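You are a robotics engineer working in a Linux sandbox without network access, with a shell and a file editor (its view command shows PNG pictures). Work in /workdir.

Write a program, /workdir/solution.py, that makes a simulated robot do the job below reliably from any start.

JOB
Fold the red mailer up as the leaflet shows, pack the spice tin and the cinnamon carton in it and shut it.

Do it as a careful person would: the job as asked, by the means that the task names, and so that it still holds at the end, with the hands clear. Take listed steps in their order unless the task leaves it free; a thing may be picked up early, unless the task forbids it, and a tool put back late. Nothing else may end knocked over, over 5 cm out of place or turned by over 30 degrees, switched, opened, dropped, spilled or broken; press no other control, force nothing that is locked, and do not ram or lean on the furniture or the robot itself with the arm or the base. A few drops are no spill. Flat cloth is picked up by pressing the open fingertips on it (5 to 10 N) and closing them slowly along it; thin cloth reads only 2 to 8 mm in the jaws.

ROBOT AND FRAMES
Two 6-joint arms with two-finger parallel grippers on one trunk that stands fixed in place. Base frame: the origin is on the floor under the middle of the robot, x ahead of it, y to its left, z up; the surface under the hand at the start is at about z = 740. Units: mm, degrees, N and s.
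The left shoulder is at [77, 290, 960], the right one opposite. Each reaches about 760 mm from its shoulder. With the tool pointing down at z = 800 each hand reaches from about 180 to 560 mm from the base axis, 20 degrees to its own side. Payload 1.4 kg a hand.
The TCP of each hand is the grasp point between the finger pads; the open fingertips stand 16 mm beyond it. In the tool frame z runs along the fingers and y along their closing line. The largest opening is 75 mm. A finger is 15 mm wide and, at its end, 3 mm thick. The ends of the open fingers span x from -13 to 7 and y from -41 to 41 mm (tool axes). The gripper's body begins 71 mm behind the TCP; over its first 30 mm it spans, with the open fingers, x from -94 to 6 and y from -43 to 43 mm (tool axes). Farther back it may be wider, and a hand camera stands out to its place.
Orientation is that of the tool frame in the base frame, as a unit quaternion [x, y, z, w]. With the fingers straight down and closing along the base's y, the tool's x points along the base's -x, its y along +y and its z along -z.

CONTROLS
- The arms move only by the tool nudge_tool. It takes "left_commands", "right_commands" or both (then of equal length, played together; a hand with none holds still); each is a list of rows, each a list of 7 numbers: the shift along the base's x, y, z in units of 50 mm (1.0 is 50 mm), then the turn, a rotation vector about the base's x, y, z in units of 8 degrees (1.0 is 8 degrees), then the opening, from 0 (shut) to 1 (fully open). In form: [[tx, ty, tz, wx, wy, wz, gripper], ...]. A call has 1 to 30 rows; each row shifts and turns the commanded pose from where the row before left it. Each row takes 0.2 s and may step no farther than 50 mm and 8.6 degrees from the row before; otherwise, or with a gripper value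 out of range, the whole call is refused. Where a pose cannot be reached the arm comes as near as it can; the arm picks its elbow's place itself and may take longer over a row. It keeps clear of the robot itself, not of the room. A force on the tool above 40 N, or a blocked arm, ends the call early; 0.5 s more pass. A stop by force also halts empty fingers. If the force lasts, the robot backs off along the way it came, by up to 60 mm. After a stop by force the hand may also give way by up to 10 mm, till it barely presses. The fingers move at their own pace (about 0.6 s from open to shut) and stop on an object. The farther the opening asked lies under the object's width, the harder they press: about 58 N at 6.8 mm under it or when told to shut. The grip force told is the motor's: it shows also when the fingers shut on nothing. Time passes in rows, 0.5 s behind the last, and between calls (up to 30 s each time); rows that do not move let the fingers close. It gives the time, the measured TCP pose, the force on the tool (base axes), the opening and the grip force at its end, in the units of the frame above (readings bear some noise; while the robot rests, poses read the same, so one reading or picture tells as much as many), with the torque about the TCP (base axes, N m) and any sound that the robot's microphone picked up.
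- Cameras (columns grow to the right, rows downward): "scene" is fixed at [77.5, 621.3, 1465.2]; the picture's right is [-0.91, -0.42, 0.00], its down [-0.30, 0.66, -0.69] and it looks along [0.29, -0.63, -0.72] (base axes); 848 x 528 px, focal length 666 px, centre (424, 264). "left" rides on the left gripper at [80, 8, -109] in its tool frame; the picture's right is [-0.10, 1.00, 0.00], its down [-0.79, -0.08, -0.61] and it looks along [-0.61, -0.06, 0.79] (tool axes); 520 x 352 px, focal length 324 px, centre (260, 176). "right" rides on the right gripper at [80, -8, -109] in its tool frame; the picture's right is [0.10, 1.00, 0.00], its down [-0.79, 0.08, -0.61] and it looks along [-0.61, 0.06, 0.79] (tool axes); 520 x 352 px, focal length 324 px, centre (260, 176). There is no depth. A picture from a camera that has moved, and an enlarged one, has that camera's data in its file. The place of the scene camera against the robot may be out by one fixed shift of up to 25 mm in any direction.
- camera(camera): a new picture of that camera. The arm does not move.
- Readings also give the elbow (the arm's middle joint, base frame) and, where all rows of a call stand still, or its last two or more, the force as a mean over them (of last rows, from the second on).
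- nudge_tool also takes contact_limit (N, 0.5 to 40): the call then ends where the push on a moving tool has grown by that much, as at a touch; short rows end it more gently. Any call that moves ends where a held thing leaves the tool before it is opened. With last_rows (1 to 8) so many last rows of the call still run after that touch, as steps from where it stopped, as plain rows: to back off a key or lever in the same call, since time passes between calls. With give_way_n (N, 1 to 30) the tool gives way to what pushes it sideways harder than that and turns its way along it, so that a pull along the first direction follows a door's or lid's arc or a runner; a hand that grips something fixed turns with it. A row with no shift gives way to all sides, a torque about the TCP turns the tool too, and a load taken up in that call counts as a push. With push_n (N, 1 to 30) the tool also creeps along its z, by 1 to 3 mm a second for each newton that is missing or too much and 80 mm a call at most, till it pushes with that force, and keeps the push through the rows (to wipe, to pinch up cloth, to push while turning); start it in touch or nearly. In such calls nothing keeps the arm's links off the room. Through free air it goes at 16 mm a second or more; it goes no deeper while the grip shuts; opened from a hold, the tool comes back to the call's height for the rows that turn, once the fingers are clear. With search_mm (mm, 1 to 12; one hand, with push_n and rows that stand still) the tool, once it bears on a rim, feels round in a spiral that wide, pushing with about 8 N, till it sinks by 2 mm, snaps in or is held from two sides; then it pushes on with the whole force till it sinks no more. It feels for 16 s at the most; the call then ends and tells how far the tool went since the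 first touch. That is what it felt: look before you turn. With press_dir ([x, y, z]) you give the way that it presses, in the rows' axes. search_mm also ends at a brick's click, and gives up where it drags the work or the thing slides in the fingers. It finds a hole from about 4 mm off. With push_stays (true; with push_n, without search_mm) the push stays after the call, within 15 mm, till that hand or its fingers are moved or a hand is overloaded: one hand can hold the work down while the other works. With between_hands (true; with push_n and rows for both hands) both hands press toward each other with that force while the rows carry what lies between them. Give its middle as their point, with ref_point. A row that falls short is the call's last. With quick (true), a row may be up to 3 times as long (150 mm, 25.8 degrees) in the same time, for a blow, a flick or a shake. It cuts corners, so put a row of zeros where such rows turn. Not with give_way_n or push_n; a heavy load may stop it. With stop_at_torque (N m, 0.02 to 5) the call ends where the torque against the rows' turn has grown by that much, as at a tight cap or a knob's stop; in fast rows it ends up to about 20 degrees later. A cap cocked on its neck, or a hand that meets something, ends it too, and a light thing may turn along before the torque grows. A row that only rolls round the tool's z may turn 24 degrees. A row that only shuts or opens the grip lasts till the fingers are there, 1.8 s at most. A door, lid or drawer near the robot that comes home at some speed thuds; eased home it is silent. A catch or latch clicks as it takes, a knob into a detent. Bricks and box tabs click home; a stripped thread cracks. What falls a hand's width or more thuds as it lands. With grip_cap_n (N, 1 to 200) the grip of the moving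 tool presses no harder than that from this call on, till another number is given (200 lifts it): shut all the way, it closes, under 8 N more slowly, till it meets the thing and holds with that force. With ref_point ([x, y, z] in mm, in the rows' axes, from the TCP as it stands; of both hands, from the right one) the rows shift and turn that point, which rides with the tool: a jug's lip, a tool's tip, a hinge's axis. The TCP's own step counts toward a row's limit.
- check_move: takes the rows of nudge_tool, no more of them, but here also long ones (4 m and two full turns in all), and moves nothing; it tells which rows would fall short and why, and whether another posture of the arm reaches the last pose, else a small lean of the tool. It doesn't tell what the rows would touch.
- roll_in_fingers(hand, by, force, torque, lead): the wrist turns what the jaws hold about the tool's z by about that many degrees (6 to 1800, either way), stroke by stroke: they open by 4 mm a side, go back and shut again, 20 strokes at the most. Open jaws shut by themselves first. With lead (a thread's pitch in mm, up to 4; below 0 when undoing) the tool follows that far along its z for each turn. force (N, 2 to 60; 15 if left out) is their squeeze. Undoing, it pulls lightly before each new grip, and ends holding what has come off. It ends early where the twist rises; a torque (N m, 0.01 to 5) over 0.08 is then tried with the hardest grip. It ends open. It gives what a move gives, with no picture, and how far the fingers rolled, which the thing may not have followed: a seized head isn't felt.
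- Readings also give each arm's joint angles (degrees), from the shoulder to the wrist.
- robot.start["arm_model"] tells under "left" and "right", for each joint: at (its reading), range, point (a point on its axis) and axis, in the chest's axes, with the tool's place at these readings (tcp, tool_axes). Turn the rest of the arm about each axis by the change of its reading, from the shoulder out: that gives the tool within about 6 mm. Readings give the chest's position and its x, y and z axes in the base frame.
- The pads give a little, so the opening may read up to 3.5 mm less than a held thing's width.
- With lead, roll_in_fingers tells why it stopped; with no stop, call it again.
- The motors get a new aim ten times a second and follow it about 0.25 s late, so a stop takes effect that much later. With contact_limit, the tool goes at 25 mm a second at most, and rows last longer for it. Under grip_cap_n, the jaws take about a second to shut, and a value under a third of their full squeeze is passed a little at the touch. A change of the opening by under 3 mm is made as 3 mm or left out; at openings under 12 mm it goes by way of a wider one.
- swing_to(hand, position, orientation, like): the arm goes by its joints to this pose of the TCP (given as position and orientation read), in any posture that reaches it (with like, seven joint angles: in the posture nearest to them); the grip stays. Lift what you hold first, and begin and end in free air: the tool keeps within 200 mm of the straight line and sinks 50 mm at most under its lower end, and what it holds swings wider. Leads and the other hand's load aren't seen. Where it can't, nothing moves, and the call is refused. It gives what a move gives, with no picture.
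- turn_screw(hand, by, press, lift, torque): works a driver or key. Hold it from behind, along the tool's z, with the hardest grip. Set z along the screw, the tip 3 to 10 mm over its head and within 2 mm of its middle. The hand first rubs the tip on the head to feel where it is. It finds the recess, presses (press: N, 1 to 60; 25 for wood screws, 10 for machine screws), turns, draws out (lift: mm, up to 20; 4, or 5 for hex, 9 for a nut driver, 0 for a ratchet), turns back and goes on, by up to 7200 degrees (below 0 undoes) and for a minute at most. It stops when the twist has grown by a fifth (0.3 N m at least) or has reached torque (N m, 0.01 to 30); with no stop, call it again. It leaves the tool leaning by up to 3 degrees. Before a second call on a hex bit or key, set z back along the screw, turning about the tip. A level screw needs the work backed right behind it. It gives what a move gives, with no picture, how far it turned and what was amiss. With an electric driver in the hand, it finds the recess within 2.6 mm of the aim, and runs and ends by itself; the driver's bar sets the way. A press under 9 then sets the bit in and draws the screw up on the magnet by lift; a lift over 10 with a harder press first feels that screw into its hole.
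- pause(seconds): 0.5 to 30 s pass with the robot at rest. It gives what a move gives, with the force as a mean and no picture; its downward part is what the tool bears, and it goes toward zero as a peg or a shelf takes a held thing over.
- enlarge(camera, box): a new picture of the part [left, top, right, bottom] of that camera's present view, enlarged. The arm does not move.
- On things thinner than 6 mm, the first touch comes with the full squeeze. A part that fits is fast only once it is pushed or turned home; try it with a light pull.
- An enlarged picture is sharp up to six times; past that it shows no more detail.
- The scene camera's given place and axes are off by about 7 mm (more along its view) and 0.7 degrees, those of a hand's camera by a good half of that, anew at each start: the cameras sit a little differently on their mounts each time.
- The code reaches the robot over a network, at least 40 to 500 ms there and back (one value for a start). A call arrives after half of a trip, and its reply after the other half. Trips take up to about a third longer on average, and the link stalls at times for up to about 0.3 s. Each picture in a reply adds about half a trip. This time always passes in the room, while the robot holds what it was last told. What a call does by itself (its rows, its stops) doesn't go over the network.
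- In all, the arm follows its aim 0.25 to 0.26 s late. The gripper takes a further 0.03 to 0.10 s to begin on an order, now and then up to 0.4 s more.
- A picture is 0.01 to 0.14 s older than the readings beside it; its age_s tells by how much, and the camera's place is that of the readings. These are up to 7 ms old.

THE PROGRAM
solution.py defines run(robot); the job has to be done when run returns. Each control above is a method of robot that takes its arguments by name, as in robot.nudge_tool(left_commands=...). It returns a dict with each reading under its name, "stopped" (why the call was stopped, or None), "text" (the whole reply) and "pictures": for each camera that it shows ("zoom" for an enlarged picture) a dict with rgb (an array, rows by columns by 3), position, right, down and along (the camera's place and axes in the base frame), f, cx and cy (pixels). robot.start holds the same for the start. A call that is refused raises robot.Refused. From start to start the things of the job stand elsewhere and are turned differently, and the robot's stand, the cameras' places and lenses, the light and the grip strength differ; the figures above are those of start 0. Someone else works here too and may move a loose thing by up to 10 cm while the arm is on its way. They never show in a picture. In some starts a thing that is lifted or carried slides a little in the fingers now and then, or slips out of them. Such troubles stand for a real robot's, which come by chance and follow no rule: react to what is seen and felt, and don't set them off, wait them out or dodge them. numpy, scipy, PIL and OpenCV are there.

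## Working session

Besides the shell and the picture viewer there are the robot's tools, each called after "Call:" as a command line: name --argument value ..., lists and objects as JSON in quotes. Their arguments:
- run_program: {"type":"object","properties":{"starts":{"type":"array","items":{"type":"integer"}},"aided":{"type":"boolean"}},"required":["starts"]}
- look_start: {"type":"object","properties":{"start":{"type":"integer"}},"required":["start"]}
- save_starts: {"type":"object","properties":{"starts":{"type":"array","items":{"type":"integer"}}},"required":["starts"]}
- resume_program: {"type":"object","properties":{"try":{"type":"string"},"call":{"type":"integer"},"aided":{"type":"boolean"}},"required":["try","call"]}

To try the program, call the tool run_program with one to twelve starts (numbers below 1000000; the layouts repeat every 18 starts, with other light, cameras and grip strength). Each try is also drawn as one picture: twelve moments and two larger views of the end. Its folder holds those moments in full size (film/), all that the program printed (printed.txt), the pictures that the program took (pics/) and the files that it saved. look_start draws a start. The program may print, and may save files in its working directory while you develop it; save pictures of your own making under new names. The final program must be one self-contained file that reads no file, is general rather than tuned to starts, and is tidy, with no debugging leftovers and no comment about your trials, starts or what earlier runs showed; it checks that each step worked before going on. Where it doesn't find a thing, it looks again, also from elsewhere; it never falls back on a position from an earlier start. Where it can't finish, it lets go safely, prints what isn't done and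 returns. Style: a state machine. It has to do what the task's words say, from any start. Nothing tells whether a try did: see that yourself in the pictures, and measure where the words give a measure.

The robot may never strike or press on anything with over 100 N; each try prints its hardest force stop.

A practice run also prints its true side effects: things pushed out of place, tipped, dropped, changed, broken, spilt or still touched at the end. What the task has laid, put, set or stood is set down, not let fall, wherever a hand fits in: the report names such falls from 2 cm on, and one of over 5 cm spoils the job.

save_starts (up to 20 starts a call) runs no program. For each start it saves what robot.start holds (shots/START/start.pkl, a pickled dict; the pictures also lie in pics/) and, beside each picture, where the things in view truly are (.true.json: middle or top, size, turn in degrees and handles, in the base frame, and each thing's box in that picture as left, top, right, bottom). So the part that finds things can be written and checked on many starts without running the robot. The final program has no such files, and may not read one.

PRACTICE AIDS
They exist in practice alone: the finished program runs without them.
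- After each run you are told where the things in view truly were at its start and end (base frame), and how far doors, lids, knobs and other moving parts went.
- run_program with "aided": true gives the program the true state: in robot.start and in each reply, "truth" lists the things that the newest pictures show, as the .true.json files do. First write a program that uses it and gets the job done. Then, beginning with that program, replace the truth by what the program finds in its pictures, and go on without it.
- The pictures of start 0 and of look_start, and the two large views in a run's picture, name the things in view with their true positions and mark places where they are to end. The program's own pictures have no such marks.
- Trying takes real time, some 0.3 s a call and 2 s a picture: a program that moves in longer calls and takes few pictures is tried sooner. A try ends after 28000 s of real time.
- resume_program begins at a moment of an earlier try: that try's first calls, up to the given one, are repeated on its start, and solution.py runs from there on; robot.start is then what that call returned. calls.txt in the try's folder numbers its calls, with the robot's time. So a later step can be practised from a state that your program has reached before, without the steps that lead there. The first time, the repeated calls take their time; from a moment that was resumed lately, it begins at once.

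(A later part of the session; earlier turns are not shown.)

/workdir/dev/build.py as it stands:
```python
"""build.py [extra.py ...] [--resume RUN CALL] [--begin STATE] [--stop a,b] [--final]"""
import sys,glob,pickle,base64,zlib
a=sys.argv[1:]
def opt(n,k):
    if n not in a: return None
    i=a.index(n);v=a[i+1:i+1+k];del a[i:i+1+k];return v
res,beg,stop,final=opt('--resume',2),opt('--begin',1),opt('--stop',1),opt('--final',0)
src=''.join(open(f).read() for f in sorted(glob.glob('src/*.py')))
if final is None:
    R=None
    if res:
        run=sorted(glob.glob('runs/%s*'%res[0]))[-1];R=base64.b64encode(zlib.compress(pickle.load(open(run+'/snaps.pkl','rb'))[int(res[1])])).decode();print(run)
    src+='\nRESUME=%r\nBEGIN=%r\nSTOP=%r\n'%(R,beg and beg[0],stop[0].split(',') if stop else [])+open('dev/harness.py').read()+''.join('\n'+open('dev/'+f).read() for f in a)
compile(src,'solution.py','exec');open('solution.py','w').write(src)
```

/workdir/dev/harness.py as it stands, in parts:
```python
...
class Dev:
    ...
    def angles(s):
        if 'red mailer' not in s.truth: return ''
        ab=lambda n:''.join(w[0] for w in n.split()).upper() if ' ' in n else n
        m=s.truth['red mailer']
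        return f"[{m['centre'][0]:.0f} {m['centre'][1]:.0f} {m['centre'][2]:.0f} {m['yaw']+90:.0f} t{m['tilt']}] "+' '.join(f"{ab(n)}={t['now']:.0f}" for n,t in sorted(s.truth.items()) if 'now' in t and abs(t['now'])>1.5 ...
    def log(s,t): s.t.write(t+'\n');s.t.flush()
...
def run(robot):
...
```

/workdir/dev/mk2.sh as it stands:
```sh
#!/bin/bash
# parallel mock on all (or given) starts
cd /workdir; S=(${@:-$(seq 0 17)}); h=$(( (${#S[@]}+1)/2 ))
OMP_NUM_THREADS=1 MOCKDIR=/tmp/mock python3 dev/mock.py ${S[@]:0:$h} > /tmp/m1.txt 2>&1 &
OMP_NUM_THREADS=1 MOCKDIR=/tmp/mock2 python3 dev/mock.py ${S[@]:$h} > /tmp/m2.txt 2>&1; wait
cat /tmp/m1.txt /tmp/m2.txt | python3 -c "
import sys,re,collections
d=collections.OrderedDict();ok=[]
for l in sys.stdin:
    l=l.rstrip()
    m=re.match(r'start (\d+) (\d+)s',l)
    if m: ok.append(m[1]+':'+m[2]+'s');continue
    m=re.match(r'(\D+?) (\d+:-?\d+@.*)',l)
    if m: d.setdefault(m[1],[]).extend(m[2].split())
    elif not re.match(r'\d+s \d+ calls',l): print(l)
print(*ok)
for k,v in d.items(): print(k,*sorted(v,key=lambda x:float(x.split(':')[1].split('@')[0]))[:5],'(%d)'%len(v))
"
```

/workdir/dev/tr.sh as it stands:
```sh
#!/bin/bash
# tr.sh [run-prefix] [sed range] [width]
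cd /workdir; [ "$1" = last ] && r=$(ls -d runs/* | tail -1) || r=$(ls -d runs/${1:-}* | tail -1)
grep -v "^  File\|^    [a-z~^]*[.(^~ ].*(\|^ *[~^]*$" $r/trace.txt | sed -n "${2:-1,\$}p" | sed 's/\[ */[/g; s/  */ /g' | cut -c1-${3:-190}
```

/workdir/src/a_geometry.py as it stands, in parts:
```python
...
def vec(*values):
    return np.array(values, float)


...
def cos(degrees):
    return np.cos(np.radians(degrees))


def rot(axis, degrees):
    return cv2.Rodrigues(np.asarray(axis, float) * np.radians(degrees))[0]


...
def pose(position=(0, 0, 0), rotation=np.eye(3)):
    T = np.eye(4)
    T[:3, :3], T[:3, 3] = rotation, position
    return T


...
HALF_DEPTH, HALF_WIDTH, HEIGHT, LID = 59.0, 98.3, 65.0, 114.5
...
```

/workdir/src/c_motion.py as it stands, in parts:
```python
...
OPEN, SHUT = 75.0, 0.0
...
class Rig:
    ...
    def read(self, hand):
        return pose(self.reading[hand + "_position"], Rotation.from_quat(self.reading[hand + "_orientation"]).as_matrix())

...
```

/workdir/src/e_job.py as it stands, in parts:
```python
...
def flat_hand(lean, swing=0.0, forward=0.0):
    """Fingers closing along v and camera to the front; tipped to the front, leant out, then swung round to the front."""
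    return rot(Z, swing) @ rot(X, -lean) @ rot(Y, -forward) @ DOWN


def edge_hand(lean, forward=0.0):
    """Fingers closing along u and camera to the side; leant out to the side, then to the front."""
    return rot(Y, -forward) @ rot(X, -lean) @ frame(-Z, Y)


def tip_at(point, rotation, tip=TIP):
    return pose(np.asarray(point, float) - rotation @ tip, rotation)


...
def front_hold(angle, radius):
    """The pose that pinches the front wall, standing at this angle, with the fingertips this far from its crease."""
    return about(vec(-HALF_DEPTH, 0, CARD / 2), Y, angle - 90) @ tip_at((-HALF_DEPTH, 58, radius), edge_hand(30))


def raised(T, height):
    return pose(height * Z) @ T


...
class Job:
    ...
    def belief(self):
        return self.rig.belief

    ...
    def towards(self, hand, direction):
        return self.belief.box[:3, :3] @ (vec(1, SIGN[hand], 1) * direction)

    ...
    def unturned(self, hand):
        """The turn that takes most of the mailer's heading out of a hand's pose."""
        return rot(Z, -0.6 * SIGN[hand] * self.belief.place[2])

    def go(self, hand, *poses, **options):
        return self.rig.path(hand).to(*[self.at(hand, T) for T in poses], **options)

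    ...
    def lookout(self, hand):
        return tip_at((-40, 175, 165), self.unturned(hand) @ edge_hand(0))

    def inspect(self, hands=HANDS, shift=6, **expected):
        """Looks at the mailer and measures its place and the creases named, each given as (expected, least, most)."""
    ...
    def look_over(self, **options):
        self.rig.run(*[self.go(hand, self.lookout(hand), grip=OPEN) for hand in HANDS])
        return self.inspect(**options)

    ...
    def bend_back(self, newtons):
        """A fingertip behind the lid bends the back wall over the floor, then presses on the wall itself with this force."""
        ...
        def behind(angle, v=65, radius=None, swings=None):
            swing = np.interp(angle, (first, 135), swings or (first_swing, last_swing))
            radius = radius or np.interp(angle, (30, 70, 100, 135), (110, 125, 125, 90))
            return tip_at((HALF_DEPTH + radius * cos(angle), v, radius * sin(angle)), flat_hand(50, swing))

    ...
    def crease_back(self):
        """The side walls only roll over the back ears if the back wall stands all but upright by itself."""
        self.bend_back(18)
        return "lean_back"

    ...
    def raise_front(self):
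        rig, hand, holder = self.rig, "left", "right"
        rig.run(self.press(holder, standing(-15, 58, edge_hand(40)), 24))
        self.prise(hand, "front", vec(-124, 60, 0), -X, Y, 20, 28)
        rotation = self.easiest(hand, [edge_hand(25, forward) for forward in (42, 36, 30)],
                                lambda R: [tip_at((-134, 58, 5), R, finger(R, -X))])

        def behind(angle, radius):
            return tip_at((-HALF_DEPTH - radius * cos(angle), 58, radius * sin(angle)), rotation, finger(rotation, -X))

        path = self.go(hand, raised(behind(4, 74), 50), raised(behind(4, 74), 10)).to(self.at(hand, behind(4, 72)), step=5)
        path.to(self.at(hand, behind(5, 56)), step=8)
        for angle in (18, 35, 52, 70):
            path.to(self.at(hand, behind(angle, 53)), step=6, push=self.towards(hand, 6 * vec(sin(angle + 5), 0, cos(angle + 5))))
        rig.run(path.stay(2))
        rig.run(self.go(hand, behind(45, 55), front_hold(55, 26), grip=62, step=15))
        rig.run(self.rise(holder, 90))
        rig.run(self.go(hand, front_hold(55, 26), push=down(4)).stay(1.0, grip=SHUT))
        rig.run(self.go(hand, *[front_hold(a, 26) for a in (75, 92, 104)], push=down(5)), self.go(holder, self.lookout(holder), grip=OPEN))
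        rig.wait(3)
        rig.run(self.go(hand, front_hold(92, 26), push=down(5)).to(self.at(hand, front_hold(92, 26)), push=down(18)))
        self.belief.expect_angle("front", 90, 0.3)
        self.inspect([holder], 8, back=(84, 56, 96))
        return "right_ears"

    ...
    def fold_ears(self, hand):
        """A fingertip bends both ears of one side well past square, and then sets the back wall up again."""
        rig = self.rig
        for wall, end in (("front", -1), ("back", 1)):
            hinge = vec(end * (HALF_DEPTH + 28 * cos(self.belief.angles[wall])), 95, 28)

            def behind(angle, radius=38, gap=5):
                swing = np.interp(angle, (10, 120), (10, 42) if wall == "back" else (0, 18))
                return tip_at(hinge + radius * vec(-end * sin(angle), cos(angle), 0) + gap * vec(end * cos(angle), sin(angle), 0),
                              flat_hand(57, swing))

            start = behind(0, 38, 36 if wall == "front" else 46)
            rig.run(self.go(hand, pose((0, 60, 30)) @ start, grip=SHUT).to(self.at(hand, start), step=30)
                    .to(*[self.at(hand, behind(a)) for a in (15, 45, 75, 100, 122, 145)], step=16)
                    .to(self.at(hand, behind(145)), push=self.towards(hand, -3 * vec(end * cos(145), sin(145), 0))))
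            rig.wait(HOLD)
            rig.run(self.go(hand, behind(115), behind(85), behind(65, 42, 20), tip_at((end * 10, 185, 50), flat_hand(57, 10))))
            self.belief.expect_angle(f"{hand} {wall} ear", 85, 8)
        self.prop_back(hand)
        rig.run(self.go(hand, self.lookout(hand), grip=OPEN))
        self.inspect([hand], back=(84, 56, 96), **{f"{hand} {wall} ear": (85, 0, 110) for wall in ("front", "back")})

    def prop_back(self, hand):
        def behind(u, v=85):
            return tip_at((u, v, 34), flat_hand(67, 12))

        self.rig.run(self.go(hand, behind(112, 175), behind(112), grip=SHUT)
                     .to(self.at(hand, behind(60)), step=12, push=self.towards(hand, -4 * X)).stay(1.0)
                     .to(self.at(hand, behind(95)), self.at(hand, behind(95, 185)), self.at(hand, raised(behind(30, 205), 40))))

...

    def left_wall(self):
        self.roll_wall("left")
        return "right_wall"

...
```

```bash
cd /workdir; dev/tr.sh last '1,$' 220 | sed 's/RLW=-.//' | grep -v "camera\|try_run"
```

```text
--- crease_back @39
 40 95.3 bend_back l:[122 173 106] lag[-3 2 -1] F[-8 -3 1] w0 r:[-10 -186 4] lag[2 1 1] F[-1 -1 21] w75 [390 4 742 -1 t0] BW=80 LLW=20 
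 41 100.6 bend_back l:[20 63 32] lag[-2 2 -1] F[9 0 14] w0 [390 4 741 -1 t0] BW=141 LBE=-8 LLW=20 RBE=-8 
 42 107.3 pause [389 5 741 0 t0] BW=148 LBE=-28 LLW=20 RBE=-28 
 43 110.5 bend_back l:[112 179 111] lag[1 1 -1] F[-5 -1 0] w0 [377 7 742 3 t0] BW=148 LBE=-12 LLW=20 RBE=-12 
 44 112.9 bend_back l:[58 211 129] lag[2 -1 1] F[4 1 -1] w0 r:[-6 -183 66] lag[-2 -2 -1] F[0 -1 -2] w75 [378 7 742 3 t0] BW=87 LBE=-12 LLW=20 RBE=-12 
 45 116.6 look_over l:[-39 174 164] lag[-1 1 1] F[3 -2 1] w75 r:[-39 -175 164] lag[-1 0 1] F[-2 -1 -1] w75 [378 7 742 3 t0] BW=87 LBE=-12 LLW=20 RBE=-12 
 fit 0.98/151 [375.3 -0.4 2.4] b=88 l=4 lbe=-12 lw=20 rbe=-12
 fit 0.89/160 [375.8 0.9 2.5] b=87 l=-4 lbe=-12 lw=20 rbe=-12
--- lean_back @47
 48 121.6 lean_back l:[52 165 120] lag[-2 0 0] F[-1 0 0] w75 r:[-22 -186 5] lag[2 1 0] F[-2 0 12] w75 [378 7 742 3 t0] BW=87 LBE=-12 LLW=20 RBE=-12 
 49 125.2 lean_back l:[20 186 150] lag[0 4 0] F[4 0 -1] w75 r:[-22 -186 6] lag[2 1 0] F[-2 -1 12] w75 [378 7 742 3 t0] BW=87 LBE=-12 LLW=19 RBE=-12 
 50 127.0 lean_back r:[-18 -184 66] lag[-2 -1 0] F[-2 0 -1] w75 [378 7 742 3 t0] BW=87 LBE=-12 LLW=19 RBE=-12 
 51 129.3 look_over l:[-39 175 165] lag[-1 0 0] F[-3 4 -1] w75 r:[-40 -176 164] lag[0 1 1] F[-1 -1 -1] w75 [378 7 742 3 t0] BW=87 LBE=-12 LLW=19 RBE=-12 
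 fit 0.95/150 [375.6 0.5 2.4] b=71 l=-4 lbe=-12 lw=19 rbe=-12
 fit 0.89/155 [376. 1.2 2.5] b=71 l=-4 lbe=-12 lw=20 rbe=-12
--- raise_front @53
 54 134.6 raise_front r:[-18 -56 4] lag[3 1 1] F[-3 -3 25] w0 [378 8 741 3 t0] BW=70 LBE=-12 LLW=19 RBE=-12 
 55 136.4 prise l:[-90 59 63] lag[-3 -3 1] F[0 0 1] w75 [378 8 741 3 t0] BW=70 LBE=-12 LLW=19 RBE=-12 
 fit 0.99/92 [377.1 1.2 2.4] b=71 l=-4 lbe=-12 lw=21 rbe=-12
 57 137.9 prise l:[-91 58 15] lag[-2 -1 0] F[1 0 3] w75 [378 8 741 3 t0] BW=70 LBE=-12 LLW=19 RBE=-12 
 62 151.8 prise l:[-91 55 62] lag[-2 1 2] F[1 -1 -2] w75 [378 8 741 3 t0] BW=70 FW=11 LBE=-12 LLW=19 RBE=-12 
 fit 0.95/96 [377.6 2.2 2.4] f=11 b=70 l=-3 lbe=-12 lw=21 rbe=-12
 64 159.0 raise_front l:[-45 62 68] lag[1 -4 0] F[-5 1 -4] w75 [383 9 741 0 t0] BW=70 FW=62 LBE=-12 LLW=19 RBE=-12 
 65 160.6 raise_front l:[-45 62 68] lag[0 -4 0] F[-4 1 -4] w75 [383 9 741 0 t0] BW=70 FW=62 LBE=-12 LLW=19 RBE=-12 
 66 162.3 raise_front l:[-74 60 21] lag[1 -2 0] F[-2 2 8] w62 [384 9 741 0 t0] BW=70 FW=32 LBE=-12 LLW=19 RBE=-12 
 67 164.9 raise_front r:[-14 -55 93] lag[-3 -1 2] F[0 -1 -2] w0 [384 9 741 0 t0] BW=70 FW=32 LBE=-12 LLW=19 RBE=-12 
 68 167.2 raise_front l:[-69 59 21] lag[-4 -1 1] F[-1 1 4] w2 [386 6 741 3 t0] BW=71 FW=52 LBE=-12 LLW=19 RBE=-12 
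 69 169.6 raise_front l:[-45 56 27] lag[-8 2 -2] F[-4 2 5] w2 r:[-40 -177 163] lag[0 2 2] F[0 -1 -3] w75 [388 3 741 3 t0] BW=72 FW=102 LBE=-12 LLW=19 RBE=-12 
 70 173.3 pause [388 3 741 3 t0] BW=72 FW=102 LBE=-12 LLW=19 RBE=-12 
 71 175.3 raise_front l:[-52 58 27] lag[-6 0 -1] F[1 -2 17] w2 [388 3 742 3 t0] BW=72 FW=90 LBE=-12 LLW=19 RBE=-12 
 fit 0.69/83 [388.4 1.9 2.3] f=90 b=70 l=-3 lbe=-11 lw=21 rbe=-12
--- right_ears @72
 73 182.3 fold_ears r:[-39 -66 24] lag[6 -1 4] F[3 -1 -3] w0 [388 3 742 3 t0] BW=72 FW=90 LBE=-12 LLW=19 RBE=-12 RFE=153 
 74 187.0 pause [388 3 742 3 t0] BW=72 FW=90 LBE=-12 LLW=19 RBE=-12 RFE=154 
 75 188.8 fold_ears r:[-15 -185 47] lag[5 0 3] F[1 1 -1] w0 [388 3 742 3 t0] BW=72 FW=90 LBE=-12 LLW=19 RBE=-12 RFE=90 
 76 193.4 fold_ears r:[49 -65 29] lag[-6 -1 -1] F[-3 -1 -1] w0 [389 4 741 4 t0] BW=68 FW=90 LBE=-12 LLW=19 RBE=161 RFE=90 
 77 198.1 pause [389 4 741 4 t0] BW=68 FW=90 LBE=-12 LLW=19 RBE=161 RFE=89 
 78 200.4 fold_ears r:[9 -185 50] lag[1 0 0] F[-3 3 3] w0 [389 4 741 3 t0] BW=68 FW=90 LBE=-12 LLW=19 RBE=94 RFE=89 
 79 206.0 prop_back r:[28 -208 71] lag[2 3 3] F[5 -3 -3] w0 [386 2 742 2 t0] BW=87 FW=90 LBE=-11 LLW=19 RBE=94 RFE=89 
 80 210.1 fold_ears r:[-39 -176 165] lag[-1 1 0] F[5 3 1] w75 [386 2 742 2 t0] BW=87 FW=90 LBE=-11 LLW=19 RBE=94 RFE=89 
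 fit 0.76/110 [385.9 -0.6 1.8] f=91 b=87 l=-3 lbe=-11 lw=21 rfe=8 rbe=73
--- left_ears @81
 82 215.8 hold_front r:[-60 -61 23] lag[2 3 3] F[-3 -2 20] w2 [387 3 742 2 t0] BW=87 FW=91 LBE=-11 LLW=19 RBE=94 RFE=89 
 83 218.8 release_front l:[-64 59 107] lag[-3 2 -1] F[5 -2 -2] w40 [387 3 741 2 t0] BW=87 FW=92 LBE=-11 LLW=19 RBE=94 RFE=89 
 84 225.2 fold_ears l:[-40 65 25] lag[8 1 3] F[2 1 -2] w0 [387 3 741 2 t0] BW=87 FW=92 LBE=-11 LFE=158 LLW=19 RBE=94 RFE=89 
 85 230.0 pause [387 3 741 2 t0] BW=87 FW=92 LBE=-11 LFE=159 LLW=19 RBE=94 RFE=89 
 86 231.7 fold_ears l:[-8 186 49] lag[-2 -1 1] F[1 0 -3] w0 [387 3 741 2 t0] BW=87 FW=92 LBE=-11 LFE=92 LLW=19 RBE=94 RFE=89 
 87 236.3 fold_ears l:[42 68 32] lag[-7 -1 -4] F[-2 2 1] w0 [387 3 741 2 t0] BW=69 FW=92 LBE=136 LFE=92 LLW=19 RBE=94 RFE=89 
 88 241.0 pause [387 3 741 2 t0] BW=69 FW=92 LBE=136 LFE=92 LLW=19 RBE=94 RFE=89 
 89 243.2 fold_ears l:[13 185 51] lag[-3 0 -1] F[-4 -1 2] w0 [387 3 741 2 t0] BW=69 FW=92 LBE=78 LFE=92 LLW=19 RBE=94 RFE=89 
 90 248.6 prop_back l:[35 206 74] lag[-5 -1 0] F[3 1 -2] w0 [385 4 741 3 t0] BW=88 FW=92 LBE=78 LFE=92 LLW=19 RBE=94 RFE=89 
 91 252.6 fold_ears l:[-40 177 165] lag[0 -2 0] F[4 -2 0] w75 [385 4 741 3 t0] BW=87 FW=92 LBE=78 LFE=92 LLW=19 RBE=94 RFE=89 
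 fit 0.72/72 [388.1 -5.1 4.3] f=91 b=90 l=-3 lfe=4 lbe=84 lw=21 rfe=8 rbe=85
--- left_wall @92
 93 257.7 roll_wall l:[-23 243 12] lag[1 1 0] F[0 0 2] w0 r:[-62 -57 32] lag[0 1 2] F[2 1 1] w2 [387 1 757 3 t9] BW=86 FW=92 LBE=78 LFE=92 LLW=19 RBE=93 RFE=89  ROW=9
 94 259.2 roll_wall l:[-21 204 10] lag[-1 -1 2] F[1 3 4] w0 [388 0 757 3 t9] BW=86 FW=92 LBE=78 LFE=92 LLW=19 LOW=2 LWT=2 RBE=93 RFE=89  ROW=9
 95 261.6 roll_wall r:[-62 -56 23] lag[0 6 3] F[-3 -4 20] w2 [391 -2 741 2 t0] BW=86 FW=92 LBE=78 LFE=92 LIW=8 LLW=19 LOW=13 LWT=8 RBE=93 RFE=89 
 96 263.9 roll_wall l:[-22 169 76] lag[0 4 -2] F[1 2 -3] w0 [391 -2 741 2 t0] BW=84 FW=92 LBE=80 LFE=92 LIW=6 LLW=19 LOW=45 LWT=7 RBE=93 RFE=89 
 97 266.1 roll_wall l:[-23 111 85] lag[1 2 -2] F[1 3 1] w58 [391 -2 741 2 t0] BW=81 FW=92 LBE=90 LFE=92 LIW=6 LLW=19 LOW=90 LWT=7 RBE=93 RFE=89 
 98 268.1 roll_wall l:[-23 84 73] lag[1 -1 3] F[0 4 4] w58 [391 -2 741 2 t0] BW=81 FW=92 LBE=90 LFE=92 LIW=13 LLW=19 LOW=90 LWT=34 RBE=93 RFE=89 
 99 270.3 roll_wall l:[-22 78 51] lag[0 -3 4] F[0 4 2] w58 [391 -2 741 2 t0] BW=82 FW=92 LBE=91 LFE=92 LIW=35 LLW=19 LOW=90 LWT=60 RBE=93 RFE=89 
100 272.7 roll_wall l:[-21 80 36] lag[-1 -2 4] F[-3 3 4] w46 [391 -2 741 2 t0] BW=82 FW=91 LBE=91 LFE=92 LIW=67 LLW=19 LOW=90 LWT=63 RBE=93 RFE=89 
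101 275.0 roll_wall l:[-20 87 29] lag[-2 -1 -1] F[-1 2 3] w27 [391 -2 741 2 t0] BW=82 FW=91 LBE=90 LFE=92 LIW=94 LLW=19 LOW=90 LWT=63 RBE=93 RFE=89 
102 277.6 roll_wall l:[-21 100 25] lag[-1 -6 -1] F[2 -6 1] w9 [392 4 742 3 t1] BW=82 FW=91 LBE=90 LFE=90 LIW=117 LLW=19 LOW=90 LWT=63 RBE=93 RFE=89 
103 278.9 roll_wall l:[-22 100 24] lag[0 -4 2] F[-3 4 13] w9 [392 4 741 3 t0] BW=82 FW=91 LBE=90 LFE=90 LIW=115 LLW=19 LOW=90 LWT=64 RBE=93 RFE=89 
104 280.7 roll_wall l:[-22 101 24] lag[0 -4 2] F[-2 9 12] w11 [392 4 741 3 t0] BW=82 FW=91 LBE=90 LFE=90 LIW=112 LLW=19 LOW=90 LWT=68 RBE=93 RFE=89 
105 282.4 roll_wall l:[-22 102 24] lag[0 -4 3] F[0 9 11] w16 [392 4 741 3 t0] BW=83 FW=91 LBE=90 LFE=90 LIW=109 LLW=19 LOW=90 LWT=71 RBE=93 RFE=89 
106 284.2 roll_wall l:[-22 102 24] lag[0 -3 5] F[0 9 10] w16 [392 4 741 3 t0] BW=83 FW=91 LBE=90 LFE=90 LIW=109 LLW=19 LOW=90 LWT=71 RBE=93 RFE=89 
107 287.1 roll_wall l:[-22 98 111] lag[0 -2 -1] F[0 0 -2] w36 [392 4 741 3 t0] BW=83 FW=91 LBE=81 LFE=90 LIW=67 LLW=19 LOW=52 LWT=40 RBE=93 RFE=89 
--- right_wall @107
108 293.9 hold_front l:[-55 63 27] lag[-3 -5 -1] F[-2 1 23] w3 [392 4 741 3 t0] BW=83 FW=92 LBE=77 LFE=90 LIW=67 LLW=19 LOW=39 LWT=40 RBE=93 RFE=89 
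109 296.9 release_front r:[-62 -53 107] lag[-1 2 -1] F[-2 0 -2] w40 [392 4 741 3 t0] BW=83 FW=92 LBE=77 LFE=90 LIW=67 LLW=19 LOW=39 LWT=40 RBE=93 RFE=89 
110 301.1 roll_wall l:[-52 67 35] lag[-6 -4 -2] F[-1 0 4] w2 r:[-23 -244 13] lag[1 0 -1] F[1 -1 2] w0 [392 5 757 3 t9] BW=83 FW=92 LBE=77 LFE=90 LIW=67 LLW=19 LOW=39 LWT=40 RBE=93 RFE=89 
111 302.6 roll_wall r:[-20 -205 13] lag[-2 2 -1] F[0 -1 1] w0 [392 5 757 3 t9] BW=83 FW=92 LBE=77 LFE=90 LIW=67 LLW=19 LOW=39 LWT=40 RBE=93 RFE=89 
112 305.0 roll_wall l:[-53 63 26] lag[-5 -5 0] F[-5 4 20] w2 [393 3 741 3 t0] BW=83 FW=92 LBE=77 LFE=90 LIW=67 LLW=19 LOW=39 LWT=40 RBE=93 RFE=89 RIW=7  ROW=12 RWT=7
113 307.3 roll_wall r:[-21 -172 77] lag[-1 -1 -2] F[3 -2 -2] w0 [393 3 741 3 t0] BW=83 FW=92 LBE=77 LFE=90 LIW=67 LLW=19 LOW=39 LWT=40 RBE=93 RFE=89 RIW=7  ROW=40 RWT=8
114 309.5 roll_wall r:[-25 -111 85] lag[3 -2 -2] F[4 -1 -1] w58 [394 3 741 3 t0] BW=83 FW=92 LBE=77 LFE=90 LIW=67 LLW=19 LOW=39 LWT=40 RBE=93 RFE=90 RIW=6  ROW=89 RWT=7
115 311.4 roll_wall r:[-26 -83 73] lag[4 0 2] F[2 -3 3] w58 [394 3 741 3 t0] BW=83 FW=92 LBE=77 LFE=90 LIW=67 LLW=19 LOW=39 LWT=40 RBE=93 RFE=90 RIW=13  ROW=90 RWT=35
116 313.6 roll_wall r:[-24 -80 55] lag[2 5 0] F[-4 -2 3] w58 [394 3 741 3 t0] BW=83 FW=92 LBE=77 LFE=90 LIW=67 LLW=19 LOW=39 LWT=40 RBE=93 RFE=90 RIW=26  ROW=90 RWT=66
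117 315.3 roll_wall r:[-22 -77 41] lag[0 0 -2] F[-4 -3 6] w46 [394 3 741 3 t0] BW=83 FW=91 LBE=77 LFE=90 LIW=67 LLW=19 LOW=39 LWT=40 RBE=93 RFE=94 RIW=61  ROW=90 RWT=64
118 317.6 roll_wall r:[-20 -84 30] lag[-2 -1 -2] F[-3 -2 3] w29 [394 3 741 3 t0] BW=83 FW=91 LBE=77 LFE=90 LIW=67 LLW=19 LOW=39 LWT=40 RBE=93 RFE=90 RIW=91  ROW=90 RWT=64
119 320.1 roll_wall r:[-20 -96 28] lag[-2 2 -4] F[6 8 2] w9 [394 1 742 3 t0] BW=83 FW=91 LBE=77 LFE=90 LIW=67 LLW=19 LOW=39 LWT=40 RBE=90 RFE=90 RIW=116  ROW=90 RWT=64
120 321.5 roll_wall r:[-21 -96 27] lag[-1 0 -1] F[-3 -2 14] w9 [395 1 741 3 t0] BW=83 FW=91 LBE=77 LFE=90 LIW=67 LLW=19 LOW=39 LWT=40 RBE=90 RFE=90 RIW=116  ROW=90 RWT=64
121 323.2 roll_wall r:[-21 -96 27] lag[-1 -1 0] F[-2 -7 13] w10 [395 1 741 3 t0] BW=83 FW=91 LBE=77 LFE=90 LIW=67 LLW=19 LOW=39 LWT=40 RBE=90 RFE=90 RIW=116  ROW=90 RWT=64
122 325.0 roll_wall r:[-21 -97 27] lag[-1 -1 1] F[-1 -8 14] w14 [395 1 741 3 t0] BW=83 FW=91 LBE=77 LFE=90 LIW=67 LLW=19 LOW=39 LWT=40 RBE=90 RFE=90 RIW=115  ROW=90 RWT=65
123 326.5 roll_wall r:[-20 -98 26] lag[-2 -1 3] F[0 -7 14] w19 [395 1 741 3 t0] BW=83 FW=91 LBE=77 LFE=90 LIW=67 LLW=19 LOW=39 LWT=40 RBE=90 RFE=90 RIW=115  ROW=90 RWT=65
124 329.7 roll_wall r:[-21 -96 108] lag[-1 0 2] F[2 2 -2] w36 [395 1 741 3 t0] BW=83 FW=91 LBE=77 LFE=90 LIW=67 LLW=19 LOW=39 LWT=40 RBE=90 RFE=90 RIW=93  ROW=89 RWT=57
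125 332.6 release_front l:[-57 63 105] lag[-1 -5 1] F[0 0 -2] w40 [407 1 741 2 t0] BW=83 FW=57 LBE=77 LFE=90 LIW=67 LLW=19 LOW=40 LWT=39 RBE=88 RFE=88 RIW=69  ROW=52 RWT=35
126 335.8 look_over l:[-39 178 168] lag[-1 -3 -3] F[-2 2 -1] w75 r:[-40 -175 165] lag[0 0 0] F[3 2 0] w75 [407 1 741 2 t0] BW=83 FW=57 LBE=77 LFE=90 LIW=67 LLW=19 LOW=40 LWT=39 RBE=88 RFE=88 RIW=69  ROW=52 RWT=35
 fit 0.22/38 [374.7 -7.7 1.7] f=91 b=75 l=-3 lfe=90 lbe=90 lw=21 lo=90 lt=90 li=90 rfe=90 rbe=90 ro=90 rt=90 ri=90
Traceback (most recent call last):
<run_path>.Snag: bad fit
--- end @128
```

```bash
cd /workdir; python3 - <<'EOF'
p='src/e_job.py';s=open(p).read()
s=s.replace("self.bend_back(18)","self.bend_back(21)")
s=s.replace('''            hinge = vec(end * (HALF_DEPTH + 28 * cos(self.belief.angles[wall])), 95, 28)
''','''            hinge = vec(end * (HALF_DEPTH + 28 * cos(90 if wall == "front" else 70)), 95, 28)
''')
s=s.replace('''        self.prop_back(hand)
        rig.run(self.go(hand, self.lookout(hand), grip=OPEN))
        self.inspect([hand], back=(84, 56, 96), **{f''','''        rig.run(self.go(hand, self.lookout(hand)))
        self.inspect([hand], back=(72, 56, 96), **{f''')
s=s.replace("flat_hand(67, 12))","flat_hand(67, 2))").replace("behind(60)), step=12, push=self.towards(hand, -4 * X)","behind(62)), step=12, push=self.towards(hand, -6 * X)")
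s=s.replace('''    def left_wall(self):
''','''    def left_wall(self):
        self.prop_back("left")
''')
s=s.replace("return tip_at((-40, 175, 165), self.unturned(hand) @ edge_hand(0))","return tip_at((0, 215, 160), self.unturned(hand) @ edge_hand(4))")
s=s.replace("self.lookout(hand), grip=OPEN)","self.lookout(hand), grip=SHUT)").replace("self.go(holder, self.lookout(holder), grip=OPEN)","self.go(holder, raised(front_hold(92, 26), 70) @ pose(-60 * Z), self.lookout(holder))")
s=s.replace("self.go(hand, behind(112, 175), behind(112), grip=SHUT)","self.go(hand, raised(behind(90, 215), 50), behind(112, 175), behind(112), grip=SHUT)")
s=s.replace("back=(84, 56, 96))\n        return \"right_ears\"","back=(72, 56, 96))\n        return \"right_ears\"")
open(p,'w').write(s)
p='dev/harness.py';s=open(p).read()
s=s.replace('''' '.join(f"{ab(n)}={t['now']:.0f}" for n,t in sorted(s.truth.items()) if 'now' in t and abs(t['now'])>1.5)''','''s.changed()
    def changed(s):
        ab=lambda n:''.join(w[0] for w in n.split()).upper() if ' ' in n else n
        out=[];old=s.__dict__.setdefault('shown',{})
        for n,t in sorted(s.truth.items()):
            if 'now' in t and abs(t['now']-old.get(n,0))>1.4: out.append(f"{ab(n)}={t['now']:.0f}");old[n]=t['now']
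            if n in('spice tin','cinnamon carton'):
                c=np.r_[t['centre'],t['yaw'],t['tilt']]
                if abs(c-old.get(n,0)).max()>1.5:
                    m=s.truth['red mailer'];q=(c[:3]-(*m['centre'][:2],740))@rot(Z,m['yaw']+90);old[n]=c
                    out.append(f"{n.split()[1]}{c.astype(int)}"+(f"in{q.round().astype(int)}" if abs(q[:2]).max()<120 else ''))
        return ' '.join(out)''')
open(p,'w').write(s)
EOF
python3 dev/build.py; dev/mk2.sh 0 13 16 1;  python3 dev/build.py --resume 023_start0 39 --begin crease_back
```

```text
start 13 sol.Snag: the left hand cannot reach [484. 221. 888.] in ['step', 'left_wall', 'prop_back', 'run', 'commands', 'aims']
0:305s 16:314s 1:307s
prise_wing/prise/try_run left reach 0:7@11 (1)
centre left lid 0:0@33 16:0@34 (2)
crease_back/bend_back left lid 0:0@41 16:0@41 (2)
lean_back left lid 0:1@49 16:1@49 (2)
raise_front/prise hands 16:17@62 0:18@62 13:20@79 1:21@62 (4)
raise_front/prise/try_run hands 16:19@60 0:20@60 13:22@77 1:22@60 (4)
left_wall/prop_back left lid 1:7@91 0:12@91 (2)
right_wall/hold_front hands 0:24@108 16:24@108 (2)
right_wall/release_front hands 0:24@109 16:24@109 (2)
prise_wing/prise/try_run right reach 13:12@28 (1)
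centre right lid 13:0@52 1:0@35 (2)
crease_back/bend_back right lid 13:0@58 1:0@41 (2)
lean_back right lid 13:0@66 1:1@49 (2)
right_ears/fold_ears right reach 13:9@93 (1)
left_ears/fold_ears left reach 13:7@103 (1)
stand_back/bend_back left plate 16:7@27 (1)
left_wall/prop_back left leaflet 16:0@91 (1)
raise_back right cinnamon carton 1:4@16 (1)
left_wall/prop_back left spice tin 1:10@92 (1)
runs/023_start0
```

```bash
cd /workdir; ls; ls src dev; wc -l src/*.py dev/*.py; cat src/a_geometry.py
```

```text
dev
pics
runs
shots
solution.py
src
start0
dev:
a1.py
a2.py
a3.py
a4.py
a5.py
a6.py
a7.py
a8.py
a9.py
build.py
cl.py
e1.py
e2.py
e3.py
e4.py
e5.py
e6.py
geo0.py
hand.py
harness.py
ld.py
lib0.py
mk.py
mk2.sh
mock.py
model.py
mont.py
pnp.pkl
pnp.py
rect.py
t1.py
tr.sh
w.py
x1.py
x2.py
x3.py
x4.py
x5.py

src:
a_geometry.py
b_vision.py
c_motion.py
e_job.py
   176 src/a_geometry.py
   294 src/b_vision.py
   141 src/c_motion.py
   398 src/e_job.py
    16 dev/a1.py
    24 dev/a2.py
    21 dev/a3.py
    11 dev/a4.py
    18 dev/a5.py
    30 dev/a6.py
    31 dev/a7.py
    45 dev/a8.py
     9 dev/a9.py
    14 dev/build.py
    28 dev/cl.py
    20 dev/e1.py
    19 dev/e2.py
    28 dev/e3.py
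    23 dev/e4.py
    19 dev/e5.py
    30 dev/e6.py
    40 dev/geo0.py
    19 dev/hand.py
    79 dev/harness.py
     9 dev/ld.py
   133 dev/lib0.py
    14 dev/mk.py
    73 dev/mock.py
    19 dev/model.py
    23 dev/mont.py
    57 dev/pnp.py
    16 dev/rect.py
    18 dev/t1.py
     8 dev/w.py
    21 dev/x1.py
    14 dev/x2.py
    26 dev/x3.py
    10 dev/x4.py
     5 dev/x5.py
  1979 total
import copy
import re

import cv2
import numpy as np
from scipy.spatial.transform import Rotation

# ---------------------------------------------------------------- geometry (mm, degrees)

X, Y, Z = np.eye(3)
TABLE = 740.0
HANDS = ("left", "right")
SIGN = {"left": 1, "right": -1}
OTHER = {"left": "right", "right": "left"}


def vec(*values):
    return np.array(values, float)


def unit(v):
    return np.asarray(v, float) / np.linalg.norm(v)


def sin(degrees):
    return np.sin(np.radians(degrees))


def cos(degrees):
    return np.cos(np.radians(degrees))


def rot(axis, degrees):
    return cv2.Rodrigues(np.asarray(axis, float) * np.radians(degrees))[0]


def turn_between(a, b):
    """Rotation vector, in degrees, that turns pose a into pose b."""
    return Rotation.from_matrix(b[:3, :3] @ a[:3, :3].T).as_rotvec(degrees=True)


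def pose(position=(0, 0, 0), rotation=np.eye(3)):
    T = np.eye(4)
    T[:3, :3], T[:3, 3] = rotation, position
    return T


def inv(T):
    return pose(-T[:3, 3] @ T[:3, :3], T[:3, :3].T)


def apply(T, points):
    return np.asarray(points, float) @ T[:3, :3].T + T[:3, 3]


def about(point, axis, degrees):
    R = rot(axis, degrees)
    return pose(point - R @ point, R)


def twist(six):
    return pose(six[:3], rot(six[3:], 1.0))


def frame(z, x):
    z = unit(z)
    x = unit(x - z * np.dot(x, z))
    return np.column_stack([x, np.cross(z, x), z])


def blend(a, b, share):
    return pose(a[:3, 3] + share * (b[:3, 3] - a[:3, 3]), rot(turn_between(a, b), share) @ a[:3, :3])


DOWN = frame(-Z, -X)

# ---------------------------------------------------------------- the arms

JOINT_LOW = vec(-148, -88, 2, -88, 2, -118)
JOINT_HIGH = vec(173, 118, 175, 88, 178, 118)
UPPER_ARM, FOREARM, WRIST_LINK = 264.0, 252.24, 73.9


def arm_posture(hand, T):
    """For a tool pose: the room left to the nearest limit, and a point on and the axis of each joint."""
    mirror = vec(1, SIGN[hand], 1)
    x, z = T[:3, 0] * mirror, T[:3, 2] * mirror
    base = vec(60, 300, 960)
    wrist = T[:3, 3] * mirror - 166.5 * z - 44 * x
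    out = unit((wrist - base) * vec(1, 1, 0))
    across = vec(-out[1], out[0], 0)
    link = unit(z - (z @ across) * across)
    normal = np.cross(link, across)
    shoulder, fore_end = base + 20 * out, wrist - WRIST_LINK * link
    r, h = (fore_end - shoulder) @ out, (fore_end - shoulder)[2]
    bend = np.arccos(np.clip((r * r + h * h - UPPER_ARM ** 2 - FOREARM ** 2) / (2 * UPPER_ARM * FOREARM), -1, 1))
    lift = np.arctan2(r, h) - np.arctan2(FOREARM * np.sin(bend), UPPER_ARM + FOREARM * np.cos(bend))
    elbow = shoulder + UPPER_ARM * (np.sin(lift) * out + np.cos(lift) * Z)
    pitch = np.arctan2(link @ out, link[2]) % (2 * np.pi)
    bend += np.radians(13.76)
    angles = np.degrees([-np.arctan2(out[1], out[0]), lift, bend, pitch - lift - bend,
                         np.arccos(-z @ across), np.arctan2(np.cross(normal, x) @ z, -normal @ x)])
    spare = min((angles - JOINT_LOW).min(), (JOINT_HIGH - angles).min(), (505 - np.hypot(r, h)) / 2)
    points = np.array([base, shoulder, elbow, fore_end, wrist, wrist]) * mirror
    axes = np.array([-Z, across, across, across, normal, -z]) * mirror * SIGN[hand]
    return spare, points, axes, angles


HULL = np.array([(x, side * y, z) for side in (1, -1)
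                 for x, y, z in ((98, 20, -103), (98, 20, -131), (-94, 43, -54), (-94, 43, -101),
                                 (6, 43, -71), (-74, 25, -195), (-14, 25, -195))])
TRUNK_FRONT, TRUNK_TOP = 150.0, 880.0


def room(hand, T):
    """How far a tool pose keeps from the arm's limits (degrees) and from the trunk's plate (2 mm to a degree)."""
    hull = apply(T, HULL)
    return min(arm_posture(hand, T)[0], np.maximum(hull[:, 0] - TRUNK_FRONT, hull[:, 2] - TRUNK_TOP).min() / 2)


# ---------------------------------------------------------------- the mailer
# Its frame lies on the table under the middle of the floor: u toward the lid, v to the left.

CARD = 2.8
HALF_DEPTH, HALF_WIDTH, HEIGHT, LID = 59.0, 98.3, 65.0, 114.5


def mirrored(half):
    return half + [(u, -v) for u, v in half[::-1] if v]


def blank_panels():
    """name: (parent, a point of its crease, its direction away from the crease, its outline), all when flat."""
    panels = {
        "floor": (None, (0, 0), (0, 0), mirrored([(59, 98.3), (-59, 98.3)])),
        "front": ("floor", (-59, 0), (-1, 0), mirrored([(-59, 95.5), (-124, 95.5), (-124, 10), (-117, 7), (-114, 0)])),
        "back": ("floor", (59, 0), (1, 0), mirrored([(124, 95.5), (59, 95.5)])),
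        "lid": ("back", (124, 0), (1, 0), mirrored([(238.5, 87.8), (124, 87.8)])),
        "tuck": ("lid", (238.5, 0), (1, 0),
                 mirrored([(296.5, 59), (294.7, 68.2), (289.5, 76), (281.7, 81.2), (272.5, 83), (238.5, 83)])),
    }
    ear = [(121.3, 95), (119.3, 125.5), (106, 150.2), (65.3, 150.2), (62, 146.7), (62, 95)]
    wing = [(231.3, 87), (211.8, 143.3), (174.5, 143.3), (160, 134.5), (148.7, 124.8), (138.5, 114.5),
            (131, 105), (127.5, 96), (127.5, 87)]
    for side, s in SIGN.items():
        for name, parent, v, outline in (
                ("front ear", "front", 95, [(-u, v) for u, v in ear]),
                ("back ear", "back", 95, ear),
                ("wing", "lid", 87, wing),
                ("outer", "floor", 98.3, [(60.2, 98.3), (60.2, 163.4), (-60.2, 163.4), (-60.2, 98.3)]),
                ("top", side + " outer", 163.4, [(56, 163.4), (56, 170.2), (-56, 170.2), (-56, 163.4)]),
                ("inner", side + " top", 170.2, [(56, 170.2), (52.7, 233.3), (-52.7, 233.3), (-56, 170.2)])):
            panels[f"{side} {name}"] = (parent, (0, s * v), (0, s), [(a, s * b) for a, b in outline])
    return {name: (parent, vec(*crease, CARD / 2), vec(*away, 0), np.array(outline, float))
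            for name, (parent, crease, away, outline) in panels.items()}


PANELS = blank_panels()
CREASES = [name for name in PANELS if name != "floor"]
CREASE_AXIS = {name: np.cross(PANELS[name][2], Z) for name in CREASES}


def panel_poses(angles):
    """Where each panel's flat coordinates lie in the mailer's frame when it is folded by these angles."""
    poses = {"floor": np.eye(4)}
    for name in CREASES:
        parent, crease = PANELS[name][:2]
        poses[name] = poses[parent] @ about(crease, CREASE_AXIS[name], angles.get(name, 0.0))
    return poses


def slab(outline, low, high):
    return np.array([[(u, v, z) for u, v in outline] for z in (low, high)], float)


SLABS = {name: slab(panel[3], 0, CARD) for name, panel in PANELS.items()}
```

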